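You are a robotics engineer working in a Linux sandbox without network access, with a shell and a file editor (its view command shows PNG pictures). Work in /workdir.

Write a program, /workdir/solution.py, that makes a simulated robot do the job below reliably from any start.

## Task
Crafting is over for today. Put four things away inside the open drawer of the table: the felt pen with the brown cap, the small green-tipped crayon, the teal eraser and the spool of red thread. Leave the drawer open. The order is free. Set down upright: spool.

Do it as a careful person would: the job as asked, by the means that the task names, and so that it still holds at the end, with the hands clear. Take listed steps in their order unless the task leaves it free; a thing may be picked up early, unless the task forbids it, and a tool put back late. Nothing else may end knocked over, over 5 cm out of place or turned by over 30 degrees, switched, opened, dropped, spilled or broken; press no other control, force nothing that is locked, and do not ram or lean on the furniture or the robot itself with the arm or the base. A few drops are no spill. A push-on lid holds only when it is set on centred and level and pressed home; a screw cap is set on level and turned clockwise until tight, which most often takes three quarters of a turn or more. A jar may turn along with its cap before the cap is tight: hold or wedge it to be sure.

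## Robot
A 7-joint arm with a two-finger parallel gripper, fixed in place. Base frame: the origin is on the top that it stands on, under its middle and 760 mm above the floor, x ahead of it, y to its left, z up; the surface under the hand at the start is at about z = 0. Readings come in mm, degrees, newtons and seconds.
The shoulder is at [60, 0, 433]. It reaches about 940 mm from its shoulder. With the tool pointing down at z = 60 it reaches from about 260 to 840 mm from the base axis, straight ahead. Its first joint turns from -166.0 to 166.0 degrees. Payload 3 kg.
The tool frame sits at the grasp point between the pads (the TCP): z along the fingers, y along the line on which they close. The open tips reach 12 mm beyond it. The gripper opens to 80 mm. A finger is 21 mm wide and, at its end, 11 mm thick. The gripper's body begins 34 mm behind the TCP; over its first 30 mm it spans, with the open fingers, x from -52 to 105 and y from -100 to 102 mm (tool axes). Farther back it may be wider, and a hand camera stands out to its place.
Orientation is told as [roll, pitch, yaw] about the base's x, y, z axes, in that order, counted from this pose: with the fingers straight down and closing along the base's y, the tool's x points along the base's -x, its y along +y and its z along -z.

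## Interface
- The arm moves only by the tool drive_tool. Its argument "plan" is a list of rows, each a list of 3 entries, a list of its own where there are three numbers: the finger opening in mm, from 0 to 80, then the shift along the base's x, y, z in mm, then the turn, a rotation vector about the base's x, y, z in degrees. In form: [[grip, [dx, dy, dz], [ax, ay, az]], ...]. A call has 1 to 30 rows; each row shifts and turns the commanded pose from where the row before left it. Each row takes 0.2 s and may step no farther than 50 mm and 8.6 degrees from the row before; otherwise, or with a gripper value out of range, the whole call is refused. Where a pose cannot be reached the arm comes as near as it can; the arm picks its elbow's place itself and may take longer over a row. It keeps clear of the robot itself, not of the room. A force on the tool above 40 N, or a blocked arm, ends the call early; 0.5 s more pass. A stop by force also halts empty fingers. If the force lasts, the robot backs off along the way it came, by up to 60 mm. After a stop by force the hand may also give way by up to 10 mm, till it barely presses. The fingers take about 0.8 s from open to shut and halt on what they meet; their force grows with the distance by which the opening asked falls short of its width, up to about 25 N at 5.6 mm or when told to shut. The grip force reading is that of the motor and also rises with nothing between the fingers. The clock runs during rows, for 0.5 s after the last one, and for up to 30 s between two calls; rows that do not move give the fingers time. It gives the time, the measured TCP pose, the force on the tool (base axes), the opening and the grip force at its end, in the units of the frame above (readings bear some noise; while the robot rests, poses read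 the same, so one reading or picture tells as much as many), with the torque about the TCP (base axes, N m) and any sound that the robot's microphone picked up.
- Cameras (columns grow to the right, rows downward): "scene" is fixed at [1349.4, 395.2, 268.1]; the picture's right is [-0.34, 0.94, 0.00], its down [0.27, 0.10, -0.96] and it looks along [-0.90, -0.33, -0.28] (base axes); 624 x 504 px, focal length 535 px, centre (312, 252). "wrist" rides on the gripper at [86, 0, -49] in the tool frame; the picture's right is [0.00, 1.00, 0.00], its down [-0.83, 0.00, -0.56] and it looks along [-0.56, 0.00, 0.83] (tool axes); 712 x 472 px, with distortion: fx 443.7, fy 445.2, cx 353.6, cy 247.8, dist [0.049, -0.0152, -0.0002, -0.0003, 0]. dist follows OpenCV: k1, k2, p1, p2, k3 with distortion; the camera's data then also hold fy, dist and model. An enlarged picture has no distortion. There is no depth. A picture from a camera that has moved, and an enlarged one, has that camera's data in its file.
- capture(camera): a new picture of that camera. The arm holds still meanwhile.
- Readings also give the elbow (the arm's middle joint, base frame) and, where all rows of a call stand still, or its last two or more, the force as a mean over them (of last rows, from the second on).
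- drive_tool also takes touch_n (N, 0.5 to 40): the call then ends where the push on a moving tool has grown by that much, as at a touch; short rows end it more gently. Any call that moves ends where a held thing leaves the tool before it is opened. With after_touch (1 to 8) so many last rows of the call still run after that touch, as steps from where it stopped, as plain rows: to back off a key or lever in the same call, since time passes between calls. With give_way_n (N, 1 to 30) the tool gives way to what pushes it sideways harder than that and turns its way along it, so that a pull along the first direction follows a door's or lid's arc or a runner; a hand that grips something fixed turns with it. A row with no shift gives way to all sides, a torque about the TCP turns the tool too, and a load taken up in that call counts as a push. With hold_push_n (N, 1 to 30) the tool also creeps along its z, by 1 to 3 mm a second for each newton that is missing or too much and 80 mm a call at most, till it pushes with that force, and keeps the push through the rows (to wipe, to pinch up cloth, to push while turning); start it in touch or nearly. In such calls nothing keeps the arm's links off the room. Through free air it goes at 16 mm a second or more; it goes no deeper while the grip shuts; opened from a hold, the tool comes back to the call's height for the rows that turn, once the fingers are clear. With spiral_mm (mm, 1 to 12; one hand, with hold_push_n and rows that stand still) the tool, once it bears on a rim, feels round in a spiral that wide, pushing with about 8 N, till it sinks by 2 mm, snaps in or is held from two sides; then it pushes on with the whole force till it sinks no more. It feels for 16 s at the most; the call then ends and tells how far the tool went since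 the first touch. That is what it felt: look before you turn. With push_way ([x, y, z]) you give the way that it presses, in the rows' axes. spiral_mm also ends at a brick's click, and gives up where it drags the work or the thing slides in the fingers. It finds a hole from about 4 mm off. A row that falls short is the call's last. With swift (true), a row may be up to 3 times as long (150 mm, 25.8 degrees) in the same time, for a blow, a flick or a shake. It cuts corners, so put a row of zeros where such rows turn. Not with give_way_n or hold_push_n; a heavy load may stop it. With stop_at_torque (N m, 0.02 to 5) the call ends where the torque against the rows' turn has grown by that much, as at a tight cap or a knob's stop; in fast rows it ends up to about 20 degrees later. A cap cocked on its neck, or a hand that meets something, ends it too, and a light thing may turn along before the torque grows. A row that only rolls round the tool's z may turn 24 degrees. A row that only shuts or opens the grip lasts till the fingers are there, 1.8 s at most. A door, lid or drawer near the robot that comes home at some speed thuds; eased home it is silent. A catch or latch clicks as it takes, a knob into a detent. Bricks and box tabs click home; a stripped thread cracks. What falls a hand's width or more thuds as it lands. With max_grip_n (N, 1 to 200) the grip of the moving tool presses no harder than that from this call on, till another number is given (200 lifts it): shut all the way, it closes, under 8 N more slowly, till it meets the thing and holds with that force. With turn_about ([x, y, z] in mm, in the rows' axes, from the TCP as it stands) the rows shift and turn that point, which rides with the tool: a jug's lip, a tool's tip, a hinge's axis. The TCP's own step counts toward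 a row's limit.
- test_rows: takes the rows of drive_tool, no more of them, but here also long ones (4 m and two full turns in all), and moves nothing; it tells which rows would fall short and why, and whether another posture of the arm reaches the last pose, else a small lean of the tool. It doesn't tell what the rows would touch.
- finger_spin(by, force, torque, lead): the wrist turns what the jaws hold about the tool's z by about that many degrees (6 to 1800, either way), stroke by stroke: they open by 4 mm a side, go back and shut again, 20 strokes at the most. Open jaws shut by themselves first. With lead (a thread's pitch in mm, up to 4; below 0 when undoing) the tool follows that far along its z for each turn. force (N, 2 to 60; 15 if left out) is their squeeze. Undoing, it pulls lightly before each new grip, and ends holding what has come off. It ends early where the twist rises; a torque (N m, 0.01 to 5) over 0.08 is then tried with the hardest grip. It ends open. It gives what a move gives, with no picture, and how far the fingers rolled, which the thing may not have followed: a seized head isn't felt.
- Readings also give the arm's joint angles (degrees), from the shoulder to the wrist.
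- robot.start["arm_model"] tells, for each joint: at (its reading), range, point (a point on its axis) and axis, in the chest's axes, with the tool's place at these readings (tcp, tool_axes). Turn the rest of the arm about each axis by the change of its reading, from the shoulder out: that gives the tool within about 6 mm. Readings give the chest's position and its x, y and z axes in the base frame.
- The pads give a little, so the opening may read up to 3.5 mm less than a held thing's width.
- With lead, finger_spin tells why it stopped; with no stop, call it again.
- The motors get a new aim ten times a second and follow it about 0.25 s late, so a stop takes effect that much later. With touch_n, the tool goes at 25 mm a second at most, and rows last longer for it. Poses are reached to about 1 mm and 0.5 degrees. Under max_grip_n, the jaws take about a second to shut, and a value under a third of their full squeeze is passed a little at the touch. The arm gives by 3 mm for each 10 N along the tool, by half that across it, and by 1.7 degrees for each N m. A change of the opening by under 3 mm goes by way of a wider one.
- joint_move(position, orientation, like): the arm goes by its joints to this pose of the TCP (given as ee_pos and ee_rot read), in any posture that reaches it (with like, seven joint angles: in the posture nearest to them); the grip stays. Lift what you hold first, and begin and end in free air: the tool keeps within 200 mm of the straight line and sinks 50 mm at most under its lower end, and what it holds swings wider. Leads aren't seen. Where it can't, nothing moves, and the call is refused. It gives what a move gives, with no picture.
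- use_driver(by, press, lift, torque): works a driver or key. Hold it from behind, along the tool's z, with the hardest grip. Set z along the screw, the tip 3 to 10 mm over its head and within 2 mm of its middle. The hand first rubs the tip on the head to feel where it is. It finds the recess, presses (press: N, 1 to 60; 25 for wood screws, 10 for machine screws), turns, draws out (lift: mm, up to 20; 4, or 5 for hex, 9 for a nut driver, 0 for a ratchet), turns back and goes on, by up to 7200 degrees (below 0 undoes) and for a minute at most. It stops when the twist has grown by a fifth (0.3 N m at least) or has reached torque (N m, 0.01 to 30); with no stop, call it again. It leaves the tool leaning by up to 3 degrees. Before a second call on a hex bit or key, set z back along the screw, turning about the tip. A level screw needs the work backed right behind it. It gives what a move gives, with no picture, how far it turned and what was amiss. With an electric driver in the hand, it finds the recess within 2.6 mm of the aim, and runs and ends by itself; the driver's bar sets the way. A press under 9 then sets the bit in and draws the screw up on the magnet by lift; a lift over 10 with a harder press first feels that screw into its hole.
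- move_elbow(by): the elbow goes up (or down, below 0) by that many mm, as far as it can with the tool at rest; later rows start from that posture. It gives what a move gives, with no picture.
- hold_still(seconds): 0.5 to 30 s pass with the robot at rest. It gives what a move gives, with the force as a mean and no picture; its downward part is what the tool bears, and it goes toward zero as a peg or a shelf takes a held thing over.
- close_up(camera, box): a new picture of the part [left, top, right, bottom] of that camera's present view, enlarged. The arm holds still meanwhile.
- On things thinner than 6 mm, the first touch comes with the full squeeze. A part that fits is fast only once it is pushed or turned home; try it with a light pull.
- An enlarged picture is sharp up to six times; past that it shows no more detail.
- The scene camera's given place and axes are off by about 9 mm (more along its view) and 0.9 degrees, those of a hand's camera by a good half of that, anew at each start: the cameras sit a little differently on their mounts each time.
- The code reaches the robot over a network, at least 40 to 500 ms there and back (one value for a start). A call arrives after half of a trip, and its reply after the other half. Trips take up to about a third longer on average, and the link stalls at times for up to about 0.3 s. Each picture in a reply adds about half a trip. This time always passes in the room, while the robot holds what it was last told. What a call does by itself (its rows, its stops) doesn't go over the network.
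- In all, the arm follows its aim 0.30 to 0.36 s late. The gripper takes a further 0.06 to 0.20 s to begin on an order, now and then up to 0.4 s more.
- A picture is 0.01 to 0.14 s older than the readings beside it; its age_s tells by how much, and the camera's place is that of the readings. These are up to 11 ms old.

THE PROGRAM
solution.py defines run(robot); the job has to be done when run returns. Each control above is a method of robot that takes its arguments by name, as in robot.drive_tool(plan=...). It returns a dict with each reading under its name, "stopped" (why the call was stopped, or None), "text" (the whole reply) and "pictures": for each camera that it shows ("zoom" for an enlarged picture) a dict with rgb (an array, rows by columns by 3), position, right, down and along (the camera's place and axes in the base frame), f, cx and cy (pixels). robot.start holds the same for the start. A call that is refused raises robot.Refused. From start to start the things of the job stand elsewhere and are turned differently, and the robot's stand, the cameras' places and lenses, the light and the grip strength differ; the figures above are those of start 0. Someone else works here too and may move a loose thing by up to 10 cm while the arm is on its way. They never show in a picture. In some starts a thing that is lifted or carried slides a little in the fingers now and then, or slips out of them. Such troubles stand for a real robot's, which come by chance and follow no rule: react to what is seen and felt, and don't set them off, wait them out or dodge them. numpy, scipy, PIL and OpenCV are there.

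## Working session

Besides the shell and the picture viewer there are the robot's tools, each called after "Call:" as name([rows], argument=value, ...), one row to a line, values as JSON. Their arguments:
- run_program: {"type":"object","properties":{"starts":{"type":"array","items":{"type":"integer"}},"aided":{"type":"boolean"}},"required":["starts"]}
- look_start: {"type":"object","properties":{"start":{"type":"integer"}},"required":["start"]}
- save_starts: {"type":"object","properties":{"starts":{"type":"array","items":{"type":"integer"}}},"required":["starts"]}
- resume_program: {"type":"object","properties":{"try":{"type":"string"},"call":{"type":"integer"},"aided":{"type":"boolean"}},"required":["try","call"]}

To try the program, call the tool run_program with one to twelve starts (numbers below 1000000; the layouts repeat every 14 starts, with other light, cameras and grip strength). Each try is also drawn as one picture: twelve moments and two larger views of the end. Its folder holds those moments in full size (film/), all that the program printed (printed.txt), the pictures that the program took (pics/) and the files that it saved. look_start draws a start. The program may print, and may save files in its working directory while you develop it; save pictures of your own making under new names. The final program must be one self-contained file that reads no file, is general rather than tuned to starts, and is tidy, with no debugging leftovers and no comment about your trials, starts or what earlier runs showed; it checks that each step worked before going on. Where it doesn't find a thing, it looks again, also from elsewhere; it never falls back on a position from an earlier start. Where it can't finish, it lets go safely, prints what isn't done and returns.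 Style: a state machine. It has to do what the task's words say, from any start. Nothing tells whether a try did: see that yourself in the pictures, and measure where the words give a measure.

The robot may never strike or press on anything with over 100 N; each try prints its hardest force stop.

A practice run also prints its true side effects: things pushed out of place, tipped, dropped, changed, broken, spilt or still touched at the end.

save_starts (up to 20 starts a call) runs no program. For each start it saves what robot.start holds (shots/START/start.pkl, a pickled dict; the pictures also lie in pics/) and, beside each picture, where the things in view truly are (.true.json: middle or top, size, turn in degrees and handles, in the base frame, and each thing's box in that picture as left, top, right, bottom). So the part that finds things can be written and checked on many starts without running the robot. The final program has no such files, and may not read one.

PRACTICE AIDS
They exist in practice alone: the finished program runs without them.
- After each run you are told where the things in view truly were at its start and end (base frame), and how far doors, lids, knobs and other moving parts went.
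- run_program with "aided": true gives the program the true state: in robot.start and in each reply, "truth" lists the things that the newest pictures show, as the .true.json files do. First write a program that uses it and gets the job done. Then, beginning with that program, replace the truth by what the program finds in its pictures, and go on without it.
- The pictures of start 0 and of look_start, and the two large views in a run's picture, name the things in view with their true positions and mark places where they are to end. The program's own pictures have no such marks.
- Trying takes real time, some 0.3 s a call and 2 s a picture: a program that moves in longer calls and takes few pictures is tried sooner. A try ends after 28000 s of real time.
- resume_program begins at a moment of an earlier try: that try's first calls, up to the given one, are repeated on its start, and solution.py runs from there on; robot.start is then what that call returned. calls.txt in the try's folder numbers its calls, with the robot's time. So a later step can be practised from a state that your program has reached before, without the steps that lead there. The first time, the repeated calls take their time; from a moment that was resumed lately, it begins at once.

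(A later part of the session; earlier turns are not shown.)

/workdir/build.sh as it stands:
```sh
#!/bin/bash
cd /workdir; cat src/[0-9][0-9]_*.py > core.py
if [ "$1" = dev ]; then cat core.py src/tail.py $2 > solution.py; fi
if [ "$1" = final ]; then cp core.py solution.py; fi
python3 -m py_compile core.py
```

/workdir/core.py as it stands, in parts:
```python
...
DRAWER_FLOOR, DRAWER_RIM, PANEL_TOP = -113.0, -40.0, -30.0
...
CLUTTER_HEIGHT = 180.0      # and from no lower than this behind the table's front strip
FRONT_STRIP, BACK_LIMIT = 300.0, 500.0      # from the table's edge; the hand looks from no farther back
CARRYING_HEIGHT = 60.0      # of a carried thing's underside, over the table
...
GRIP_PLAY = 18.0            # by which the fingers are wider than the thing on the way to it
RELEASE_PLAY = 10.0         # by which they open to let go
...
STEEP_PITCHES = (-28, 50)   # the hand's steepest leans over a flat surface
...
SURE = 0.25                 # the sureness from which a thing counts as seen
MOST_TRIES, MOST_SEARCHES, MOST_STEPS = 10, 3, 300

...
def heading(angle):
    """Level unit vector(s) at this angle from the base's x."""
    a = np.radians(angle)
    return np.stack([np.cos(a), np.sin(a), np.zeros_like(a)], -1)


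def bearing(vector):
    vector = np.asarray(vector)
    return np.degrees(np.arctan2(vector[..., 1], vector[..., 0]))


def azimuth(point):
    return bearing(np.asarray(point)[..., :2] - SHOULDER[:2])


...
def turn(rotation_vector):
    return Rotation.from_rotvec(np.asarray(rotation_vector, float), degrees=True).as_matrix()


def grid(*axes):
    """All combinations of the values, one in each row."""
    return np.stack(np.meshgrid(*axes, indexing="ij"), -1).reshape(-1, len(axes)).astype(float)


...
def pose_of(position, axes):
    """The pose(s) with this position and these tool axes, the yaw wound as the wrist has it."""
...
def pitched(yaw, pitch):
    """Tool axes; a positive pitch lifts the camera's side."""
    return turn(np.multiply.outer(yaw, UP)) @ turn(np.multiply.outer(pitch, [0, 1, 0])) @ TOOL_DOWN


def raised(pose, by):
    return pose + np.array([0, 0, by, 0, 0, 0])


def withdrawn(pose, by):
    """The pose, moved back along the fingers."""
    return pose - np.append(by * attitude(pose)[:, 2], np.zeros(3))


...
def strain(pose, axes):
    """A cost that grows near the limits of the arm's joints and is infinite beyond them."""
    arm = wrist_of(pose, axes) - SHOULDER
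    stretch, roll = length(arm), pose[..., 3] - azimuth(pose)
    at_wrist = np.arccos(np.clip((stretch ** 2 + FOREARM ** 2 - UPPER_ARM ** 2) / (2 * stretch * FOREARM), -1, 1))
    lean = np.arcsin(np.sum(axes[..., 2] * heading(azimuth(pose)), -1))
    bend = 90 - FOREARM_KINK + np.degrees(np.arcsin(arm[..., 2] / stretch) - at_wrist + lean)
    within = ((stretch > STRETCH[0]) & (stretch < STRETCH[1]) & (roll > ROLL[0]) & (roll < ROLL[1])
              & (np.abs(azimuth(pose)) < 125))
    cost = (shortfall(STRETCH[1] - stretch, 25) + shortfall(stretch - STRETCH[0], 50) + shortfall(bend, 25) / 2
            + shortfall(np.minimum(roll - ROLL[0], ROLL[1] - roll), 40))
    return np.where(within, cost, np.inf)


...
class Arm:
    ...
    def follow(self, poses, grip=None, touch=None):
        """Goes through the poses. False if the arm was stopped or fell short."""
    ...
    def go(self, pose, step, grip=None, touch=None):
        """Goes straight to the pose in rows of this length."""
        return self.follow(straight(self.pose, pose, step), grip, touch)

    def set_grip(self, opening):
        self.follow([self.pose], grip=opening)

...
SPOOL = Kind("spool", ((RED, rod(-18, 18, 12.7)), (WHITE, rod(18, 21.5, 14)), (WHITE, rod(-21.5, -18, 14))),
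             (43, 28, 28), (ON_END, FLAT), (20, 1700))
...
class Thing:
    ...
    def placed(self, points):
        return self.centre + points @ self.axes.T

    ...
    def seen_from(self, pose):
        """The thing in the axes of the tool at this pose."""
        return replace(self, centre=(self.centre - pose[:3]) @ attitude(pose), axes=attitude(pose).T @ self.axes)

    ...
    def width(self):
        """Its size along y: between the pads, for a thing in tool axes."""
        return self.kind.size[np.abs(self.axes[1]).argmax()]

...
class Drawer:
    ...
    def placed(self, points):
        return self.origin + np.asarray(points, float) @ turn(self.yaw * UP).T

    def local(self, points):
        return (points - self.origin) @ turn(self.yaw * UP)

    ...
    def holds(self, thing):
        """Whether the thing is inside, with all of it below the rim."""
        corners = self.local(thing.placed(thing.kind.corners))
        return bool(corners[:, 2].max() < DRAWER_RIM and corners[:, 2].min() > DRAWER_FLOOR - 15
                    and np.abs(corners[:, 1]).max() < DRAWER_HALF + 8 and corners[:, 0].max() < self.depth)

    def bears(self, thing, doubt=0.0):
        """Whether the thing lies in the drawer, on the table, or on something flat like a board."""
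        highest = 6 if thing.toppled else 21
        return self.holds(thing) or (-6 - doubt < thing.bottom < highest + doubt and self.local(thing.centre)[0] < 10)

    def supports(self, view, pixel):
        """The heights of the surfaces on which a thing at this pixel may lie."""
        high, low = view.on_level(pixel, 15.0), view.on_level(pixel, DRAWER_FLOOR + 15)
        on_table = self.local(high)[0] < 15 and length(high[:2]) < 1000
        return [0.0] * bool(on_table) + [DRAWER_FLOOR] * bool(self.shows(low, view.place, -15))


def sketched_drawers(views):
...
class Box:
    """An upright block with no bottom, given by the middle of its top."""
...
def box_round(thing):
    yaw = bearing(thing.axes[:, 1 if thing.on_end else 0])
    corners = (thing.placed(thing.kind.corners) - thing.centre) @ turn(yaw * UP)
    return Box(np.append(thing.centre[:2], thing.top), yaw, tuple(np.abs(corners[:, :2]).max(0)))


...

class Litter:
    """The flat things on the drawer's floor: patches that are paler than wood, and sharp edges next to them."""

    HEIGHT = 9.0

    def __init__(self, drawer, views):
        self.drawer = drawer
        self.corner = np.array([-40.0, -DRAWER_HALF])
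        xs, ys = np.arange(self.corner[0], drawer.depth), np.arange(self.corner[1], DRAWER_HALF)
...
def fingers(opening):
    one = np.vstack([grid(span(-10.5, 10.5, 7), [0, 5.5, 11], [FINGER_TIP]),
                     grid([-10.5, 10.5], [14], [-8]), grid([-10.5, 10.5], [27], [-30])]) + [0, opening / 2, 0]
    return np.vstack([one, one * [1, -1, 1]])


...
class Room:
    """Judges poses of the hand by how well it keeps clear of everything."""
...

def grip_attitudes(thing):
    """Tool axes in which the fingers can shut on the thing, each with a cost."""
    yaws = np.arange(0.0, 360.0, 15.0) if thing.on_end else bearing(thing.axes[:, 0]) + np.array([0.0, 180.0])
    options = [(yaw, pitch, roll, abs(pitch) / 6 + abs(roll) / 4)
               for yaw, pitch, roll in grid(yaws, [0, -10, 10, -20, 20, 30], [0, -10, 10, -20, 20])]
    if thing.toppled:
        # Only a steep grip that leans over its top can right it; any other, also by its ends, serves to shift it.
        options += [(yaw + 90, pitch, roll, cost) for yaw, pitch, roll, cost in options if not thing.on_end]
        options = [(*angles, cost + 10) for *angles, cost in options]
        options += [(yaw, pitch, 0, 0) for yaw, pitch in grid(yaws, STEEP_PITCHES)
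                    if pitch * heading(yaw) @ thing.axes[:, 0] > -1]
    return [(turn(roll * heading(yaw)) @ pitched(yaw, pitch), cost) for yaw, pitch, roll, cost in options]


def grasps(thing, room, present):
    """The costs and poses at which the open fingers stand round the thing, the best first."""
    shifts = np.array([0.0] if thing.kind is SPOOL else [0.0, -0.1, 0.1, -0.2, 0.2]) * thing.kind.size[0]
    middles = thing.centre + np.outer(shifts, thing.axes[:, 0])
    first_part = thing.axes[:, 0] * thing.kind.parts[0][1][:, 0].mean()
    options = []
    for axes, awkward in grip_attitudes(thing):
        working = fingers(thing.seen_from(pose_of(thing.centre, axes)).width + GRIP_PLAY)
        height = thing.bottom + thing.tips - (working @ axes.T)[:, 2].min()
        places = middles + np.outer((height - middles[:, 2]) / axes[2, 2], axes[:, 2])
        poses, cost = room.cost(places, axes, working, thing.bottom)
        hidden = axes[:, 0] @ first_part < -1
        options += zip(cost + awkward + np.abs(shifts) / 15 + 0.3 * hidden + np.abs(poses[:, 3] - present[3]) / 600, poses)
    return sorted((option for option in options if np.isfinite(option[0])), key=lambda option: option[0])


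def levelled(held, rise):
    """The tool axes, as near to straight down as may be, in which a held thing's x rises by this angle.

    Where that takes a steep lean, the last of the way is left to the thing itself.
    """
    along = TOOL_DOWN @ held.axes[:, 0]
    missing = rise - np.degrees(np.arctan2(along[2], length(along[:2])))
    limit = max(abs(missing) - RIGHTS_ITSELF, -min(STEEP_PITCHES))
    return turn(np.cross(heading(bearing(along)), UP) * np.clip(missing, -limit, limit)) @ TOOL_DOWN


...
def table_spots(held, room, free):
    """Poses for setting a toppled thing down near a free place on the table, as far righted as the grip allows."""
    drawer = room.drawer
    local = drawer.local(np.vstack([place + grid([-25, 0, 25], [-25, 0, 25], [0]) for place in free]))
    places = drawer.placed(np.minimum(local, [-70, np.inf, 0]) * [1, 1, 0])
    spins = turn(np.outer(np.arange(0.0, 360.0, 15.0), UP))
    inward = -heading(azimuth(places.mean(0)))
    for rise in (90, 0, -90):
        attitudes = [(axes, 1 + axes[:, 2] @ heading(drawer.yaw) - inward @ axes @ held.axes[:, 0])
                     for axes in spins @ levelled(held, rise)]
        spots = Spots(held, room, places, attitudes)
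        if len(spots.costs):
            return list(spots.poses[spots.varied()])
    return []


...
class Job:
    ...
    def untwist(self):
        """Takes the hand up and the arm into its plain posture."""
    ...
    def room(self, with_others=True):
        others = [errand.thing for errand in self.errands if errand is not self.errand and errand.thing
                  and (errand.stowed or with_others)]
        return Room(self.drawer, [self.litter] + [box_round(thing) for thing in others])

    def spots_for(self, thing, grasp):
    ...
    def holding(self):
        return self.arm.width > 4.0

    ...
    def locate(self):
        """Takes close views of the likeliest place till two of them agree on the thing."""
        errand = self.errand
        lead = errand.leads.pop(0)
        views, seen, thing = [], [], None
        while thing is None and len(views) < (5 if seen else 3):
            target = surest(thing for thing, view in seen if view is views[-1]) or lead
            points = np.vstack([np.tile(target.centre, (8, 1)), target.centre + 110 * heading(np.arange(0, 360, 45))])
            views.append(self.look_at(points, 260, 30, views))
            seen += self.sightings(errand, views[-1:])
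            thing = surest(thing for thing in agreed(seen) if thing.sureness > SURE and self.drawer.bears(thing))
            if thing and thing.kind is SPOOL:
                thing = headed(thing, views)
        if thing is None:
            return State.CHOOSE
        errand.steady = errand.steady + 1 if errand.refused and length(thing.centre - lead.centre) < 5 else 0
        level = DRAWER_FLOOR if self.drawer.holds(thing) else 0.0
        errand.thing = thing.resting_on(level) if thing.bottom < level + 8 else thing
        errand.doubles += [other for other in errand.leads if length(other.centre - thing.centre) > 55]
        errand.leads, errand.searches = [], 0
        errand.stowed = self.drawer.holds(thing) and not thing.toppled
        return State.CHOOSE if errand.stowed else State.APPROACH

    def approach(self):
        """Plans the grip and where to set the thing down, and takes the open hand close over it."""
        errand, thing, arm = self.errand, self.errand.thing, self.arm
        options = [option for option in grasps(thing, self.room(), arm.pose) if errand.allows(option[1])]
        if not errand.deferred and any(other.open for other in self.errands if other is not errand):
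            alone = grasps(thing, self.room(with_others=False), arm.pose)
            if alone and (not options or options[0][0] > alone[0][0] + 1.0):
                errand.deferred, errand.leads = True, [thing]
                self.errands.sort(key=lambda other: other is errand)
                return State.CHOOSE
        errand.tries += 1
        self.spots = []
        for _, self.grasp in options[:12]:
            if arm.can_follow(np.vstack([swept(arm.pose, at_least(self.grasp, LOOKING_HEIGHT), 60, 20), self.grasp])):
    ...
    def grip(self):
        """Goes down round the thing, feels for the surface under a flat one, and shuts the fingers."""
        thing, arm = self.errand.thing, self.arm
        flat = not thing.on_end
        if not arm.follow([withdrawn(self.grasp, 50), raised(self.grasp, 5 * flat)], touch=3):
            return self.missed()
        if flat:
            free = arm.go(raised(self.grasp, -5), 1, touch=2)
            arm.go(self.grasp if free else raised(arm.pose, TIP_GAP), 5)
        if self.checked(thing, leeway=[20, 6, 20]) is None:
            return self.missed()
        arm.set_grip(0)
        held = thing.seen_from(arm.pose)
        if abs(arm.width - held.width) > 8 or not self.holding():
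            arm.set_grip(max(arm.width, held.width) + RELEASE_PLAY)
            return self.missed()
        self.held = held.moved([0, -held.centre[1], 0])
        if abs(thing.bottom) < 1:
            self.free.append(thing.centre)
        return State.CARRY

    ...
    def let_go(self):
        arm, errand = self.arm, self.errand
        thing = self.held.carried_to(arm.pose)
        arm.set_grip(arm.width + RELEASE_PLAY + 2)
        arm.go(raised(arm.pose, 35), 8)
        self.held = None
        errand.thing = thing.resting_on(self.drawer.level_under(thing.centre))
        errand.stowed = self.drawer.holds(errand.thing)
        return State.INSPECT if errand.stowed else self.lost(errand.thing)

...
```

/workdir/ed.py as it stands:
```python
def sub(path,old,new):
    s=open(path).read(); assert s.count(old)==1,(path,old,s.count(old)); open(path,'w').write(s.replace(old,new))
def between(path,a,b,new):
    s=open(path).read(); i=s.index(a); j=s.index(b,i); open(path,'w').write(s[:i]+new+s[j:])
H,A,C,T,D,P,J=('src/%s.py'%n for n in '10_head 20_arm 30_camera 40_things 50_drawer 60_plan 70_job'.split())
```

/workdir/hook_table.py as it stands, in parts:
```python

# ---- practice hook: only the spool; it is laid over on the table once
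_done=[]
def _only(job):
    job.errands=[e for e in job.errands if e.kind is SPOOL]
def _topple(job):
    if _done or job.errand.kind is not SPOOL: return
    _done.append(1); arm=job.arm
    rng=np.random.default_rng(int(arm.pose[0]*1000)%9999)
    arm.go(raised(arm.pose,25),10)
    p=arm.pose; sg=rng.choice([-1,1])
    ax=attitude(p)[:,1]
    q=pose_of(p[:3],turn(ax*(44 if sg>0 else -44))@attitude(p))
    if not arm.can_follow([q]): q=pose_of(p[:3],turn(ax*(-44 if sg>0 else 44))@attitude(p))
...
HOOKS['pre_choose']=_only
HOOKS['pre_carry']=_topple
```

View /workdir/viz/a.png

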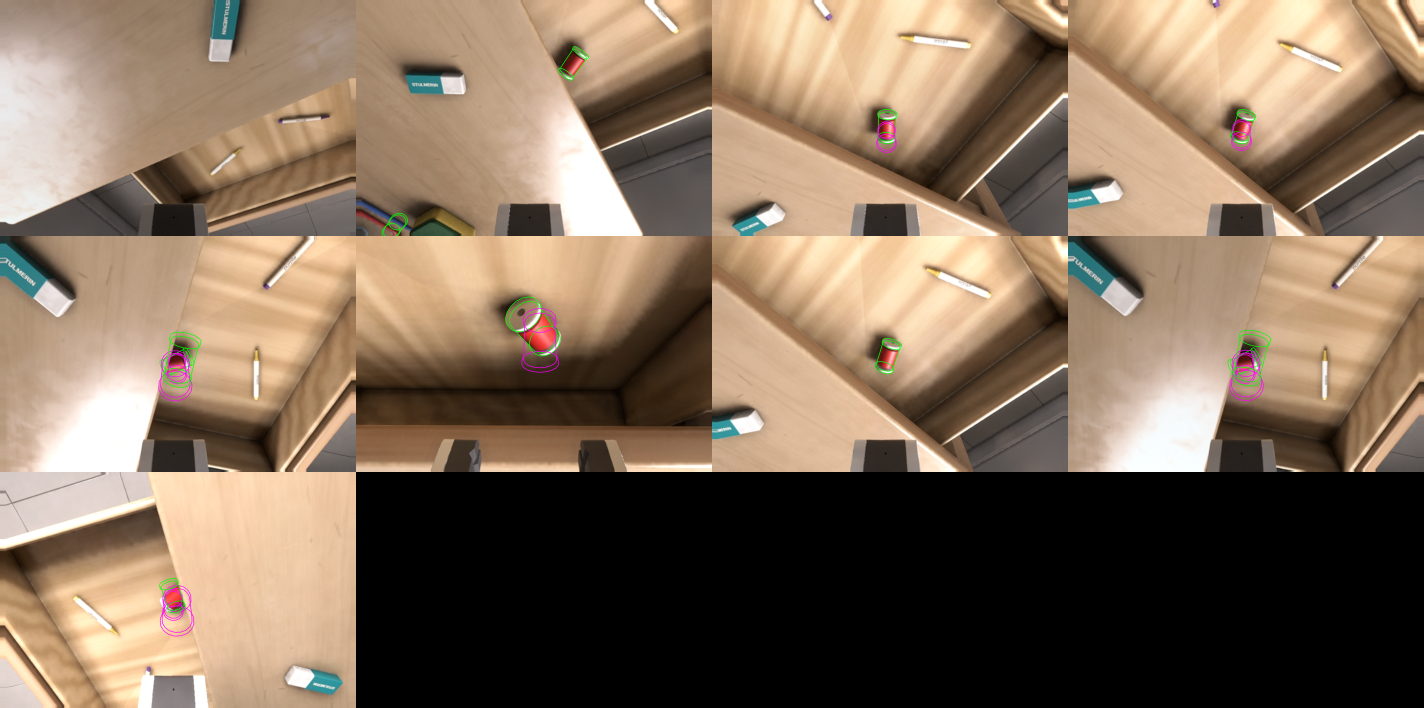

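```bash
cd /workdir && python3 - <<'E'
from ed import *
sub(H,'FRONT_STRIP, BACK_LIMIT = 300.0, 500.0 ','FRONT_STRIP, BACK_LIMIT = 260.0, 500.0 ')
sub(H,'= 10, 3, 300','= 14, 3, 400')
sub(H,'& (np.abs(azimuth(pose)) < 125))','& (np.abs(azimuth(pose)) < 125) & (bend > -20))')
sub(T,'return self.kind.size[np.abs(self.axes[1]).argmax()]','return np.ptp(self.placed(self.kind.corners)[:, 1])')
between(D,'    def bears','    def supports','''    def bears(self, thing, doubt=0.0):
        """Whether the thing rests on the table or in the drawer, or on something flat there.

        The spool is taken to stand on something only among the boards behind the table's front strip.
        """
        out = self.local(thing.centre)[0]
        highest = 21 if thing.kind is not SPOOL or (out < -FRONT_STRIP and not thing.toppled) else 6
        if self.holds(thing):
            return thing.kind is not SPOOL or thing.bottom < DRAWER_FLOOR + highest + doubt
        return out < 10 and -6 - doubt < thing.bottom < highest + doubt

''')
sub(P,'''class Litter:''','''def clutter(drawer):
    """Whatever may stand behind the table's front strip."""
    return Box(drawer.placed([-FRONT_STRIP - 500, 0, 120]), drawer.yaw, (500.0, 2000.0))


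class Litter:''')
between(P,'def grip_attitudes','def levelled','''def grip_attitudes(thing):
    """Tool axes in which the fingers can shut on the thing, each with a cost."""
    along = thing.axes[:, 0]
    all_round = bearing(along) + np.arange(0.0, 360.0, 15.0)
    aligned = all_round if thing.on_end else all_round[::12]
    leans = grid(all_round if thing.kind is SPOOL else aligned, [0, -10, 10, -20, 20, 30], [0, -10, 10, -20, 20])
    options = [(yaw, pitch, roll, abs(pitch) / 6 + abs(roll) / 4) for yaw, pitch, roll in leans]
    if thing.toppled:
        # Only a steep grip that leans over its top can right it; any other serves to shift it.
        options = [(yaw, pitch, roll, cost + 10 + 2 * abs(heading(yaw) @ along * heading(yaw + 90) @ along))
                   for yaw, pitch, roll, cost in options]
        options += [(yaw, pitch, 0, 0) for yaw, pitch in grid(aligned, STEEP_PITCHES)
                    if pitch * heading(yaw) @ along > -1]
    return [(turn(roll * heading(yaw)) @ pitched(yaw, pitch), cost) for yaw, pitch, roll, cost in options]


def grip_shifts(thing, axes):
    """Where along the thing the fingers may take it. From an end, they pinch the spool's nearer flange."""
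    if thing.kind is not SPOOL:
        return np.array([0.0, -0.1, 0.1, -0.2, 0.2]) * thing.kind.size[0]
    endways = axes[:, 2] @ thing.axes[:, 0]
    return np.array([-16.0 * np.sign(endways) * (abs(endways) > 0.45)])


def grasps(thing, room, present):
    """The costs and poses at which the open fingers stand round the thing, the best first."""
    first_part = thing.axes[:, 0] * thing.kind.parts[0][1][:, 0].mean()
    options = []
    for axes, awkward in grip_attitudes(thing):
        shifts = grip_shifts(thing, axes)
        middles = thing.centre + np.outer(shifts, thing.axes[:, 0])
        working = fingers(thing.seen_from(pose_of(thing.centre, axes)).width + GRIP_PLAY)
        height = thing.bottom + thing.tips - (working @ axes.T)[:, 2].min()
        places = middles + np.outer((height - middles[:, 2]) / axes[2, 2], axes[:, 2])
        poses, cost = room.cost(places, axes, working, thing.bottom)
        hidden = axes[:, 0] @ first_part < -1
        cost += awkward + np.abs(shifts - shifts[0]) / 15 + 0.3 * hidden + np.abs(poses[:, 3] - present[3]) / 600
        options += zip(cost, poses)
    return sorted((option for option in options if np.isfinite(option[0])), key=lambda option: option[0])


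''')
sub(P,'''    inward = -heading(azimuth(places.mean(0)))
    for rise in (90, 0, -90):
        attitudes = [(axes, 1 + axes[:, 2] @ heading(drawer.yaw) - inward @ axes @ held.axes[:, 0])
                     for axes in spins @ levelled(held, rise)]
''','''    for rise in (90, 0, -90):
        # The hand leans out over the table's edge, where nothing is in its way, now and for the next grip.
        attitudes = [(axes, 2 + heading(drawer.yaw) @ (axes[:, 2] - axes @ held.axes[:, 0]))
                     for axes in spins @ levelled(held, rise)]
''')
sub(J,'''        return Room(self.drawer, [self.litter] + [box_round(thing) for thing in others])
''','''        behind = [clutter(self.drawer)] if self.errand.thing.toppled else []
        return Room(self.drawer, [self.litter] + behind + [box_round(thing) for thing in others])
''')
sub(J,'''            points = np.vstack([np.tile(target.centre, (8, 1)), target.centre + 110 * heading(np.arange(0, 360, 45))])
''','''            points = target.centre + np.vstack([radius * heading(np.arange(0, 360, 45)) for radius in (25, 110)])
''')
sub(J,'''        errand, thing, arm = self.errand, self.errand.thing, self.arm
        options =''','''        errand, thing, arm = self.errand, self.errand.thing, self.arm
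        if thing.toppled:
            self.untwist()
        options =''')
sub(J,'''        if not arm.follow([withdrawn(self.grasp, 50), raised(self.grasp, 5 * flat)], touch=3):
''','''        if not (arm.go(withdrawn(self.grasp, 35), 10, touch=3) and arm.go(raised(self.grasp, 5 * flat), 3, touch=3)):
''')
sub(J,'if abs(arm.width - held.width) > 8 or not self.holding():','if arm.width > held.width + 8 or not self.holding():')
sub(J,'arm.set_grip(arm.width + RELEASE_PLAY + 2)','arm.set_grip(max(arm.width, self.held.width) + RELEASE_PLAY)')
E
./build.sh; python3 evalgrasp.py | cut -c1-400;  ./build.sh dev hook_table.py
```

```text
015_start8 drawer 42 32 0 2.21 s [(184, 160, 5), (88, -142, 67), (201, 169, 174), (198, -172, 86), (45, -159, 145), (190, -168, 23), (51, -146, 139), (192, -138, 33), (82, -164, 3), (71, -123, 178)]
015_start8 table 27 27 16 17
015_start3 drawer 42 35 0 1.86 s [(184, 160, 5), (201, 169, 174), (198, -172, 86), (45, -159, 145), (190, -168, 23), (192, -138, 33), (82, -164, 3)]
015_start3 table 27 27 19 19
015_start9 drawer 42 21 0 2.32 s [(184, 160, 5), (195, 16, 63), (88, -142, 67), (119, -74, 79), (201, 169, 174), (129, -69, 128), (76, -42, 33), (198, -172, 86), (34, -19, 121), (45, -159, 145), (26, 89, 155), (108, -104, 116), (100, 168, 14), (190, -168, 23), (58, -100, 22), (51, -146, 139), (127, -82, 111), (192, -138, 33), (82, -164, 3), (115, -60, 137), (71, -123, 178)]
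015_start9 table 27 27 22 22
015_start1 drawer 42 36 0 2.39 s [(184, 160, 5), (201, 169, 174), (198, -172, 86), (45, -159, 145), (190, -168, 23), (82, -164, 3)]
015_start1 table 30 30 19 19
```

Call:
run_program(starts=[0,3,5,9,11], aided=true)

```text
start 0: the program ran to its end; ended at 293 s after 157 calls; force stops 0; side effects: none; picture: runs/019_start0/film.png
truly, at the start (base frame, mm): felt pen middle [287.0, -252.0, 21.0], turned -127.0 degrees; table left drawer top [650.0, 200.0, -113.0], turned 180.0 degrees; crayon middle [613.0, 51.0, 4.0], turned -107.0 degrees; eraser middle [464.0, -14.0, 6.0], turned -117.0 degrees; thread spool middle [521.0, 40.0, 22.0], turned 30.0 degrees; card fence middle [349.0, -250.0, 16.0], turned 144.0 degrees; pen cap middle [224.0, -204.0, 22.0], turned -127.0 degrees
truly, at the end (base frame, mm): felt pen middle [287.0, -252.0, 21.0], turned -127.0 degrees; table left drawer top [650.0, 200.0, -113.0], turned 180.0 degrees; crayon middle [613.0, 51.0, 4.0], turned -107.0 degrees; eraser middle [462.0, -17.0, 6.0], turned -119.0 degrees; thread spool middle [637.0, 243.0, -91.0], turned -174.0 degrees; crayon middle [548.0, 266.0, -109.0], turned 157.0 degrees; left table drawer middle [650.0, 213.0, -90.0], slid to 310.0 (shut 0.0, open 310.0)
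truly, parts that move: glue gun trigger turns from 0 (shut) to 24 (open) degrees: -0 at the start, -0 to -0 on the way, -0 at the end; wire stand turns from 0 (shut) to 125 (open) degrees: -0 at the start, -0 to -0 on the way, -0 at the end; left table drawer slides from 0 (shut) to 310 (open) mm: 310 at the start, 310 to 310 on the way, 310 at the end
The spool slipped out of the fingers.
All four things are in the drawer.
sur SP:loc app gri car SP:loc app gri car set let SP:loc app gri car set let SP:ok SP:loc fin

start 3: the program ran to its end; ended at 522 s after 268 calls; force stops 0; side effects: none; picture: runs/019_start3/film.png
truly, at the start (base frame, mm): felt pen middle [25.0, -380.0, 21.0], turned -172.0 degrees; table left drawer top [601.0, -318.0, -113.0], turned 135.0 degrees; crayon middle [447.0, -508.0, 4.0], turned 31.0 degrees; eraser middle [305.0, -307.0, 6.0], turned 86.0 degrees; thread spool middle [196.0, -255.0, 22.0], turned 35.0 degrees; card fence middle [70.0, -424.0, 16.0], turned 99.0 degrees; pen cap middle [14.0, -303.0, 22.0], turned -172.0 degrees; bamboo board middle [16.0, -456.0, 8.0], turned 128.0 degrees
truly, at the end (base frame, mm): felt pen middle [25.0, -380.0, 21.0], turned -172.0 degrees; table left drawer top [601.0, -318.0, -113.0], turned 135.0 degrees; crayon middle [447.0, -508.0, 4.0], turned 31.0 degrees; eraser middle [305.0, -307.0, 6.0], turned 86.0 degrees; thread spool middle [623.0, -277.0, -91.0], turned 77.0 degrees; crayon middle [554.0, -208.0, -109.0], turned 112.0 degrees; left table drawer middle [610.0, -309.0, -90.0], slid to 310.0 (shut 0.0, open 310.0)
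truly, parts that move: left table drawer slides from 0 (shut) to 310 (open) mm: 310 at the start, 310 to 310 on the way, 310 at the end; right table drawer slides from 0 (shut) to 310 (open) mm: 0 at the start, 0 to 0 on the way, 0 at the end; wire stand turns from 0 (shut) to 125 (open) degrees: -0 at the start, -0 to -0 on the way, -0 at the end
The spool slipped out of the fingers.
All four things are in the drawer.
sur SP:loc app gri car SP:loc app gri car set let SP:loc app gri car car set let SP:loc app gri car set let SP:loc app gri car set let SP:loc app gri car set let SP:ok SP:loc fin ['carry:short', 'locate:short']

start 5: the program ran to its end; ended at 294 s after 142 calls; force stops 0; side effects: none; picture: runs/019_start5/film.png
truly, at the start (base frame, mm): felt pen middle [380.0, 25.0, 21.0], turned -82.0 degrees; table left drawer top [318.0, 601.0, -113.0], turned -135.0 degrees; crayon middle [371.0, 246.0, 4.0], turned 33.0 degrees; eraser middle [441.0, 433.0, 6.0], turned 104.0 degrees; thread spool middle [445.0, 567.0, 22.0], turned -172.0 degrees; card fence middle [424.0, 70.0, 16.0], turned -171.0 degrees; bamboo board middle [456.0, 16.0, 8.0], turned -142.0 degrees; pen cap middle [303.0, 14.0, 22.0], turned -82.0 degrees; foam crumb middle [667.0, -33.0, 3.0], turned -70.0 degrees; long foam slab middle [590.0, -138.0, 11.0], turned -141.0 degrees; foam egg middle [754.0, 45.0, 27.0], turned 155.0 degrees; craft chick middle [719.0, -32.0, 38.0], turned -149.0 degrees; art brush middle [740.0, 327.0, 5.0], turned -134.0 degrees; art brush middle [728.0, 357.0, 5.0], turned -131.0 degrees; foam ball middle [793.0, 93.0, 20.0], turned -135.0 degrees
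truly, at the end (base frame, mm): felt pen middle [380.0, 25.0, 21.0], turned -82.0 degrees; table left drawer top [318.0, 601.0, -113.0], turned -135.0 degrees; crayon middle [371.0, 246.0, 4.0], turned 33.0 degrees; eraser middle [441.0, 433.0, 6.0], turned 104.0 degrees; thread spool middle [277.0, 620.0, -91.0], turned -62.0 degrees; crayon middle [208.0, 554.0, -109.0], turned -158.0 degrees; left table drawer middle [309.0, 610.0, -90.0], slid to 310.0 (shut 0.0, open 310.0); card fence middle [424.0, 70.0, 16.0], turned -171.0 degrees
truly, parts that move: glue gun trigger turns from 0 (shut) to 24 (open) degrees: -0 at the start, -0 to -0 on the way, -0 at the end; left table drawer slides from 0 (shut) to 310 (open) mm: 310 at the start, 310 to 310 on the way, 310 at the end; socket switch turns from -11 (shut) to 11 (open) degrees: -11 at the start, -11 to -11 on the way, -11 at the end
The spool slipped out of the fingers.
All four things are in the drawer.
sur SP:loc SP:loc app gri car SP:loc app gri car set let SP:ok SP:loc fin ['thread spool slid [ 0. -1.  4.] tilt 12']

start 9: the program ran to its end; ended at 386 s after 195 calls; force stops 0; side effects: none; picture: runs/019_start9/film.png
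truly, at the start (base frame, mm): felt pen middle [451.0, 96.0, 21.0], turned -82.0 degrees; table left drawer top [389.0, 672.0, -113.0], turned -135.0 degrees; crayon middle [496.0, 554.0, 4.0], turned -62.0 degrees; eraser middle [404.0, 531.0, 6.0], turned -73.0 degrees; thread spool middle [398.0, 312.0, 22.0], turned -38.0 degrees
truly, at the end (base frame, mm): felt pen middle [451.0, 96.0, 21.0], turned -82.0 degrees; table left drawer top [389.0, 672.0, -113.0], turned -135.0 degrees; crayon middle [496.0, 554.0, 4.0], turned -62.0 degrees; eraser middle [404.0, 531.0, 6.0], turned -73.0 degrees; thread spool middle [296.0, 669.0, -91.0], turned -56.0 degrees; pen cap middle [374.0, 85.0, 22.0], turned -82.0 degrees; card fence middle [495.0, 141.0, 16.0], turned -171.0 degrees
truly, parts that move: glue gun trigger turns from 0 (shut) to 24 (open) degrees: -0 at the start, -0 to -0 on the way, -0 at the end; socket switch turns from -11 (shut) to 11 (open) degrees: -11 at the start, -11 to -11 on the way, -11 at the end; left table drawer slides from 0 (shut) to 310 (open) mm: 310 at the start, 310 to 310 on the way, 310 at the end
The spool slipped out of the fingers.
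The spool slipped out of the fingers.
All four things are in the drawer.
sur SP:loc app gri car SP:loc app gri car SP:loc app gri car set let SP:loc app gri car set let SP:loc app SP:ok SP:loc fin ['carry: the held thing left the tool; the command']

start 11: the program ran to its end; ended at 286 s after 155 calls; force stops 0; side effects: none; picture: runs/019_start11/film.png
truly, at the start (base frame, mm): felt pen middle [613.0, 251.0, 21.0], turned 53.0 degrees; table left drawer top [250.0, -200.0, -113.0], turned 0.0 degrees; crayon middle [552.0, 116.0, 4.0], turned -3.0 degrees; eraser middle [334.0, 57.0, 6.0], turned -40.0 degrees; thread spool middle [544.0, 71.0, 22.0], turned 95.0 degrees; card fence middle [550.0, 250.0, 16.0], turned -36.0 degrees; bamboo board middle [566.0, 311.0, 8.0], turned -7.0 degrees; pen cap middle [676.0, 204.0, 22.0], turned 53.0 degrees; art brush middle [133.0, 262.0, 5.0], turned 4.0 degrees; art brush middle [145.0, 292.0, 5.0], turned 1.0 degrees; foam egg middle [335.0, 502.0, 27.0], turned -70.0 degrees
truly, at the end (base frame, mm): felt pen middle [613.0, 251.0, 21.0], turned 53.0 degrees; table left drawer top [250.0, -200.0, -113.0], turned 0.0 degrees; crayon middle [552.0, 116.0, 4.0], turned -3.0 degrees; eraser middle [334.0, 57.0, 6.0], turned -40.0 degrees; thread spool middle [319.0, -273.0, -91.0], turned -99.0 degrees; left table drawer middle [250.0, -213.0, -90.0], slid to 310.0 (shut 0.0, open 310.0); crayon middle [192.0, -273.0, -109.0], turned 24.0 degrees; crayon middle [362.0, -245.0, -109.0], turned -23.0 degrees
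truly, parts that move: sharpener crank turns from 0 (shut) to 360 (open) degrees: 0 at the start, 0 to 0 on the way, 0 at the end; left table drawer slides from 0 (shut) to 310 (open) mm: 310 at the start, 310 to 310 on the way, 310 at the end; right table drawer slides from 0 (shut) to 310 (open) mm: 0 at the start, 0 to 0 on the way, 0 at the end; wire stand turns from 0 (shut) to 125 (open) degrees: -0 at the start, -0 to -0 on the way, -0 at the end
The spool slipped out of the fingers.
All four things are in the drawer.
sur SP:loc app gri car SP:loc app gri car set let SP:loc app gri car set let SP:ok SP:loc fin ['thread spool slid [ 0. -0. -4.] tilt 0']
```

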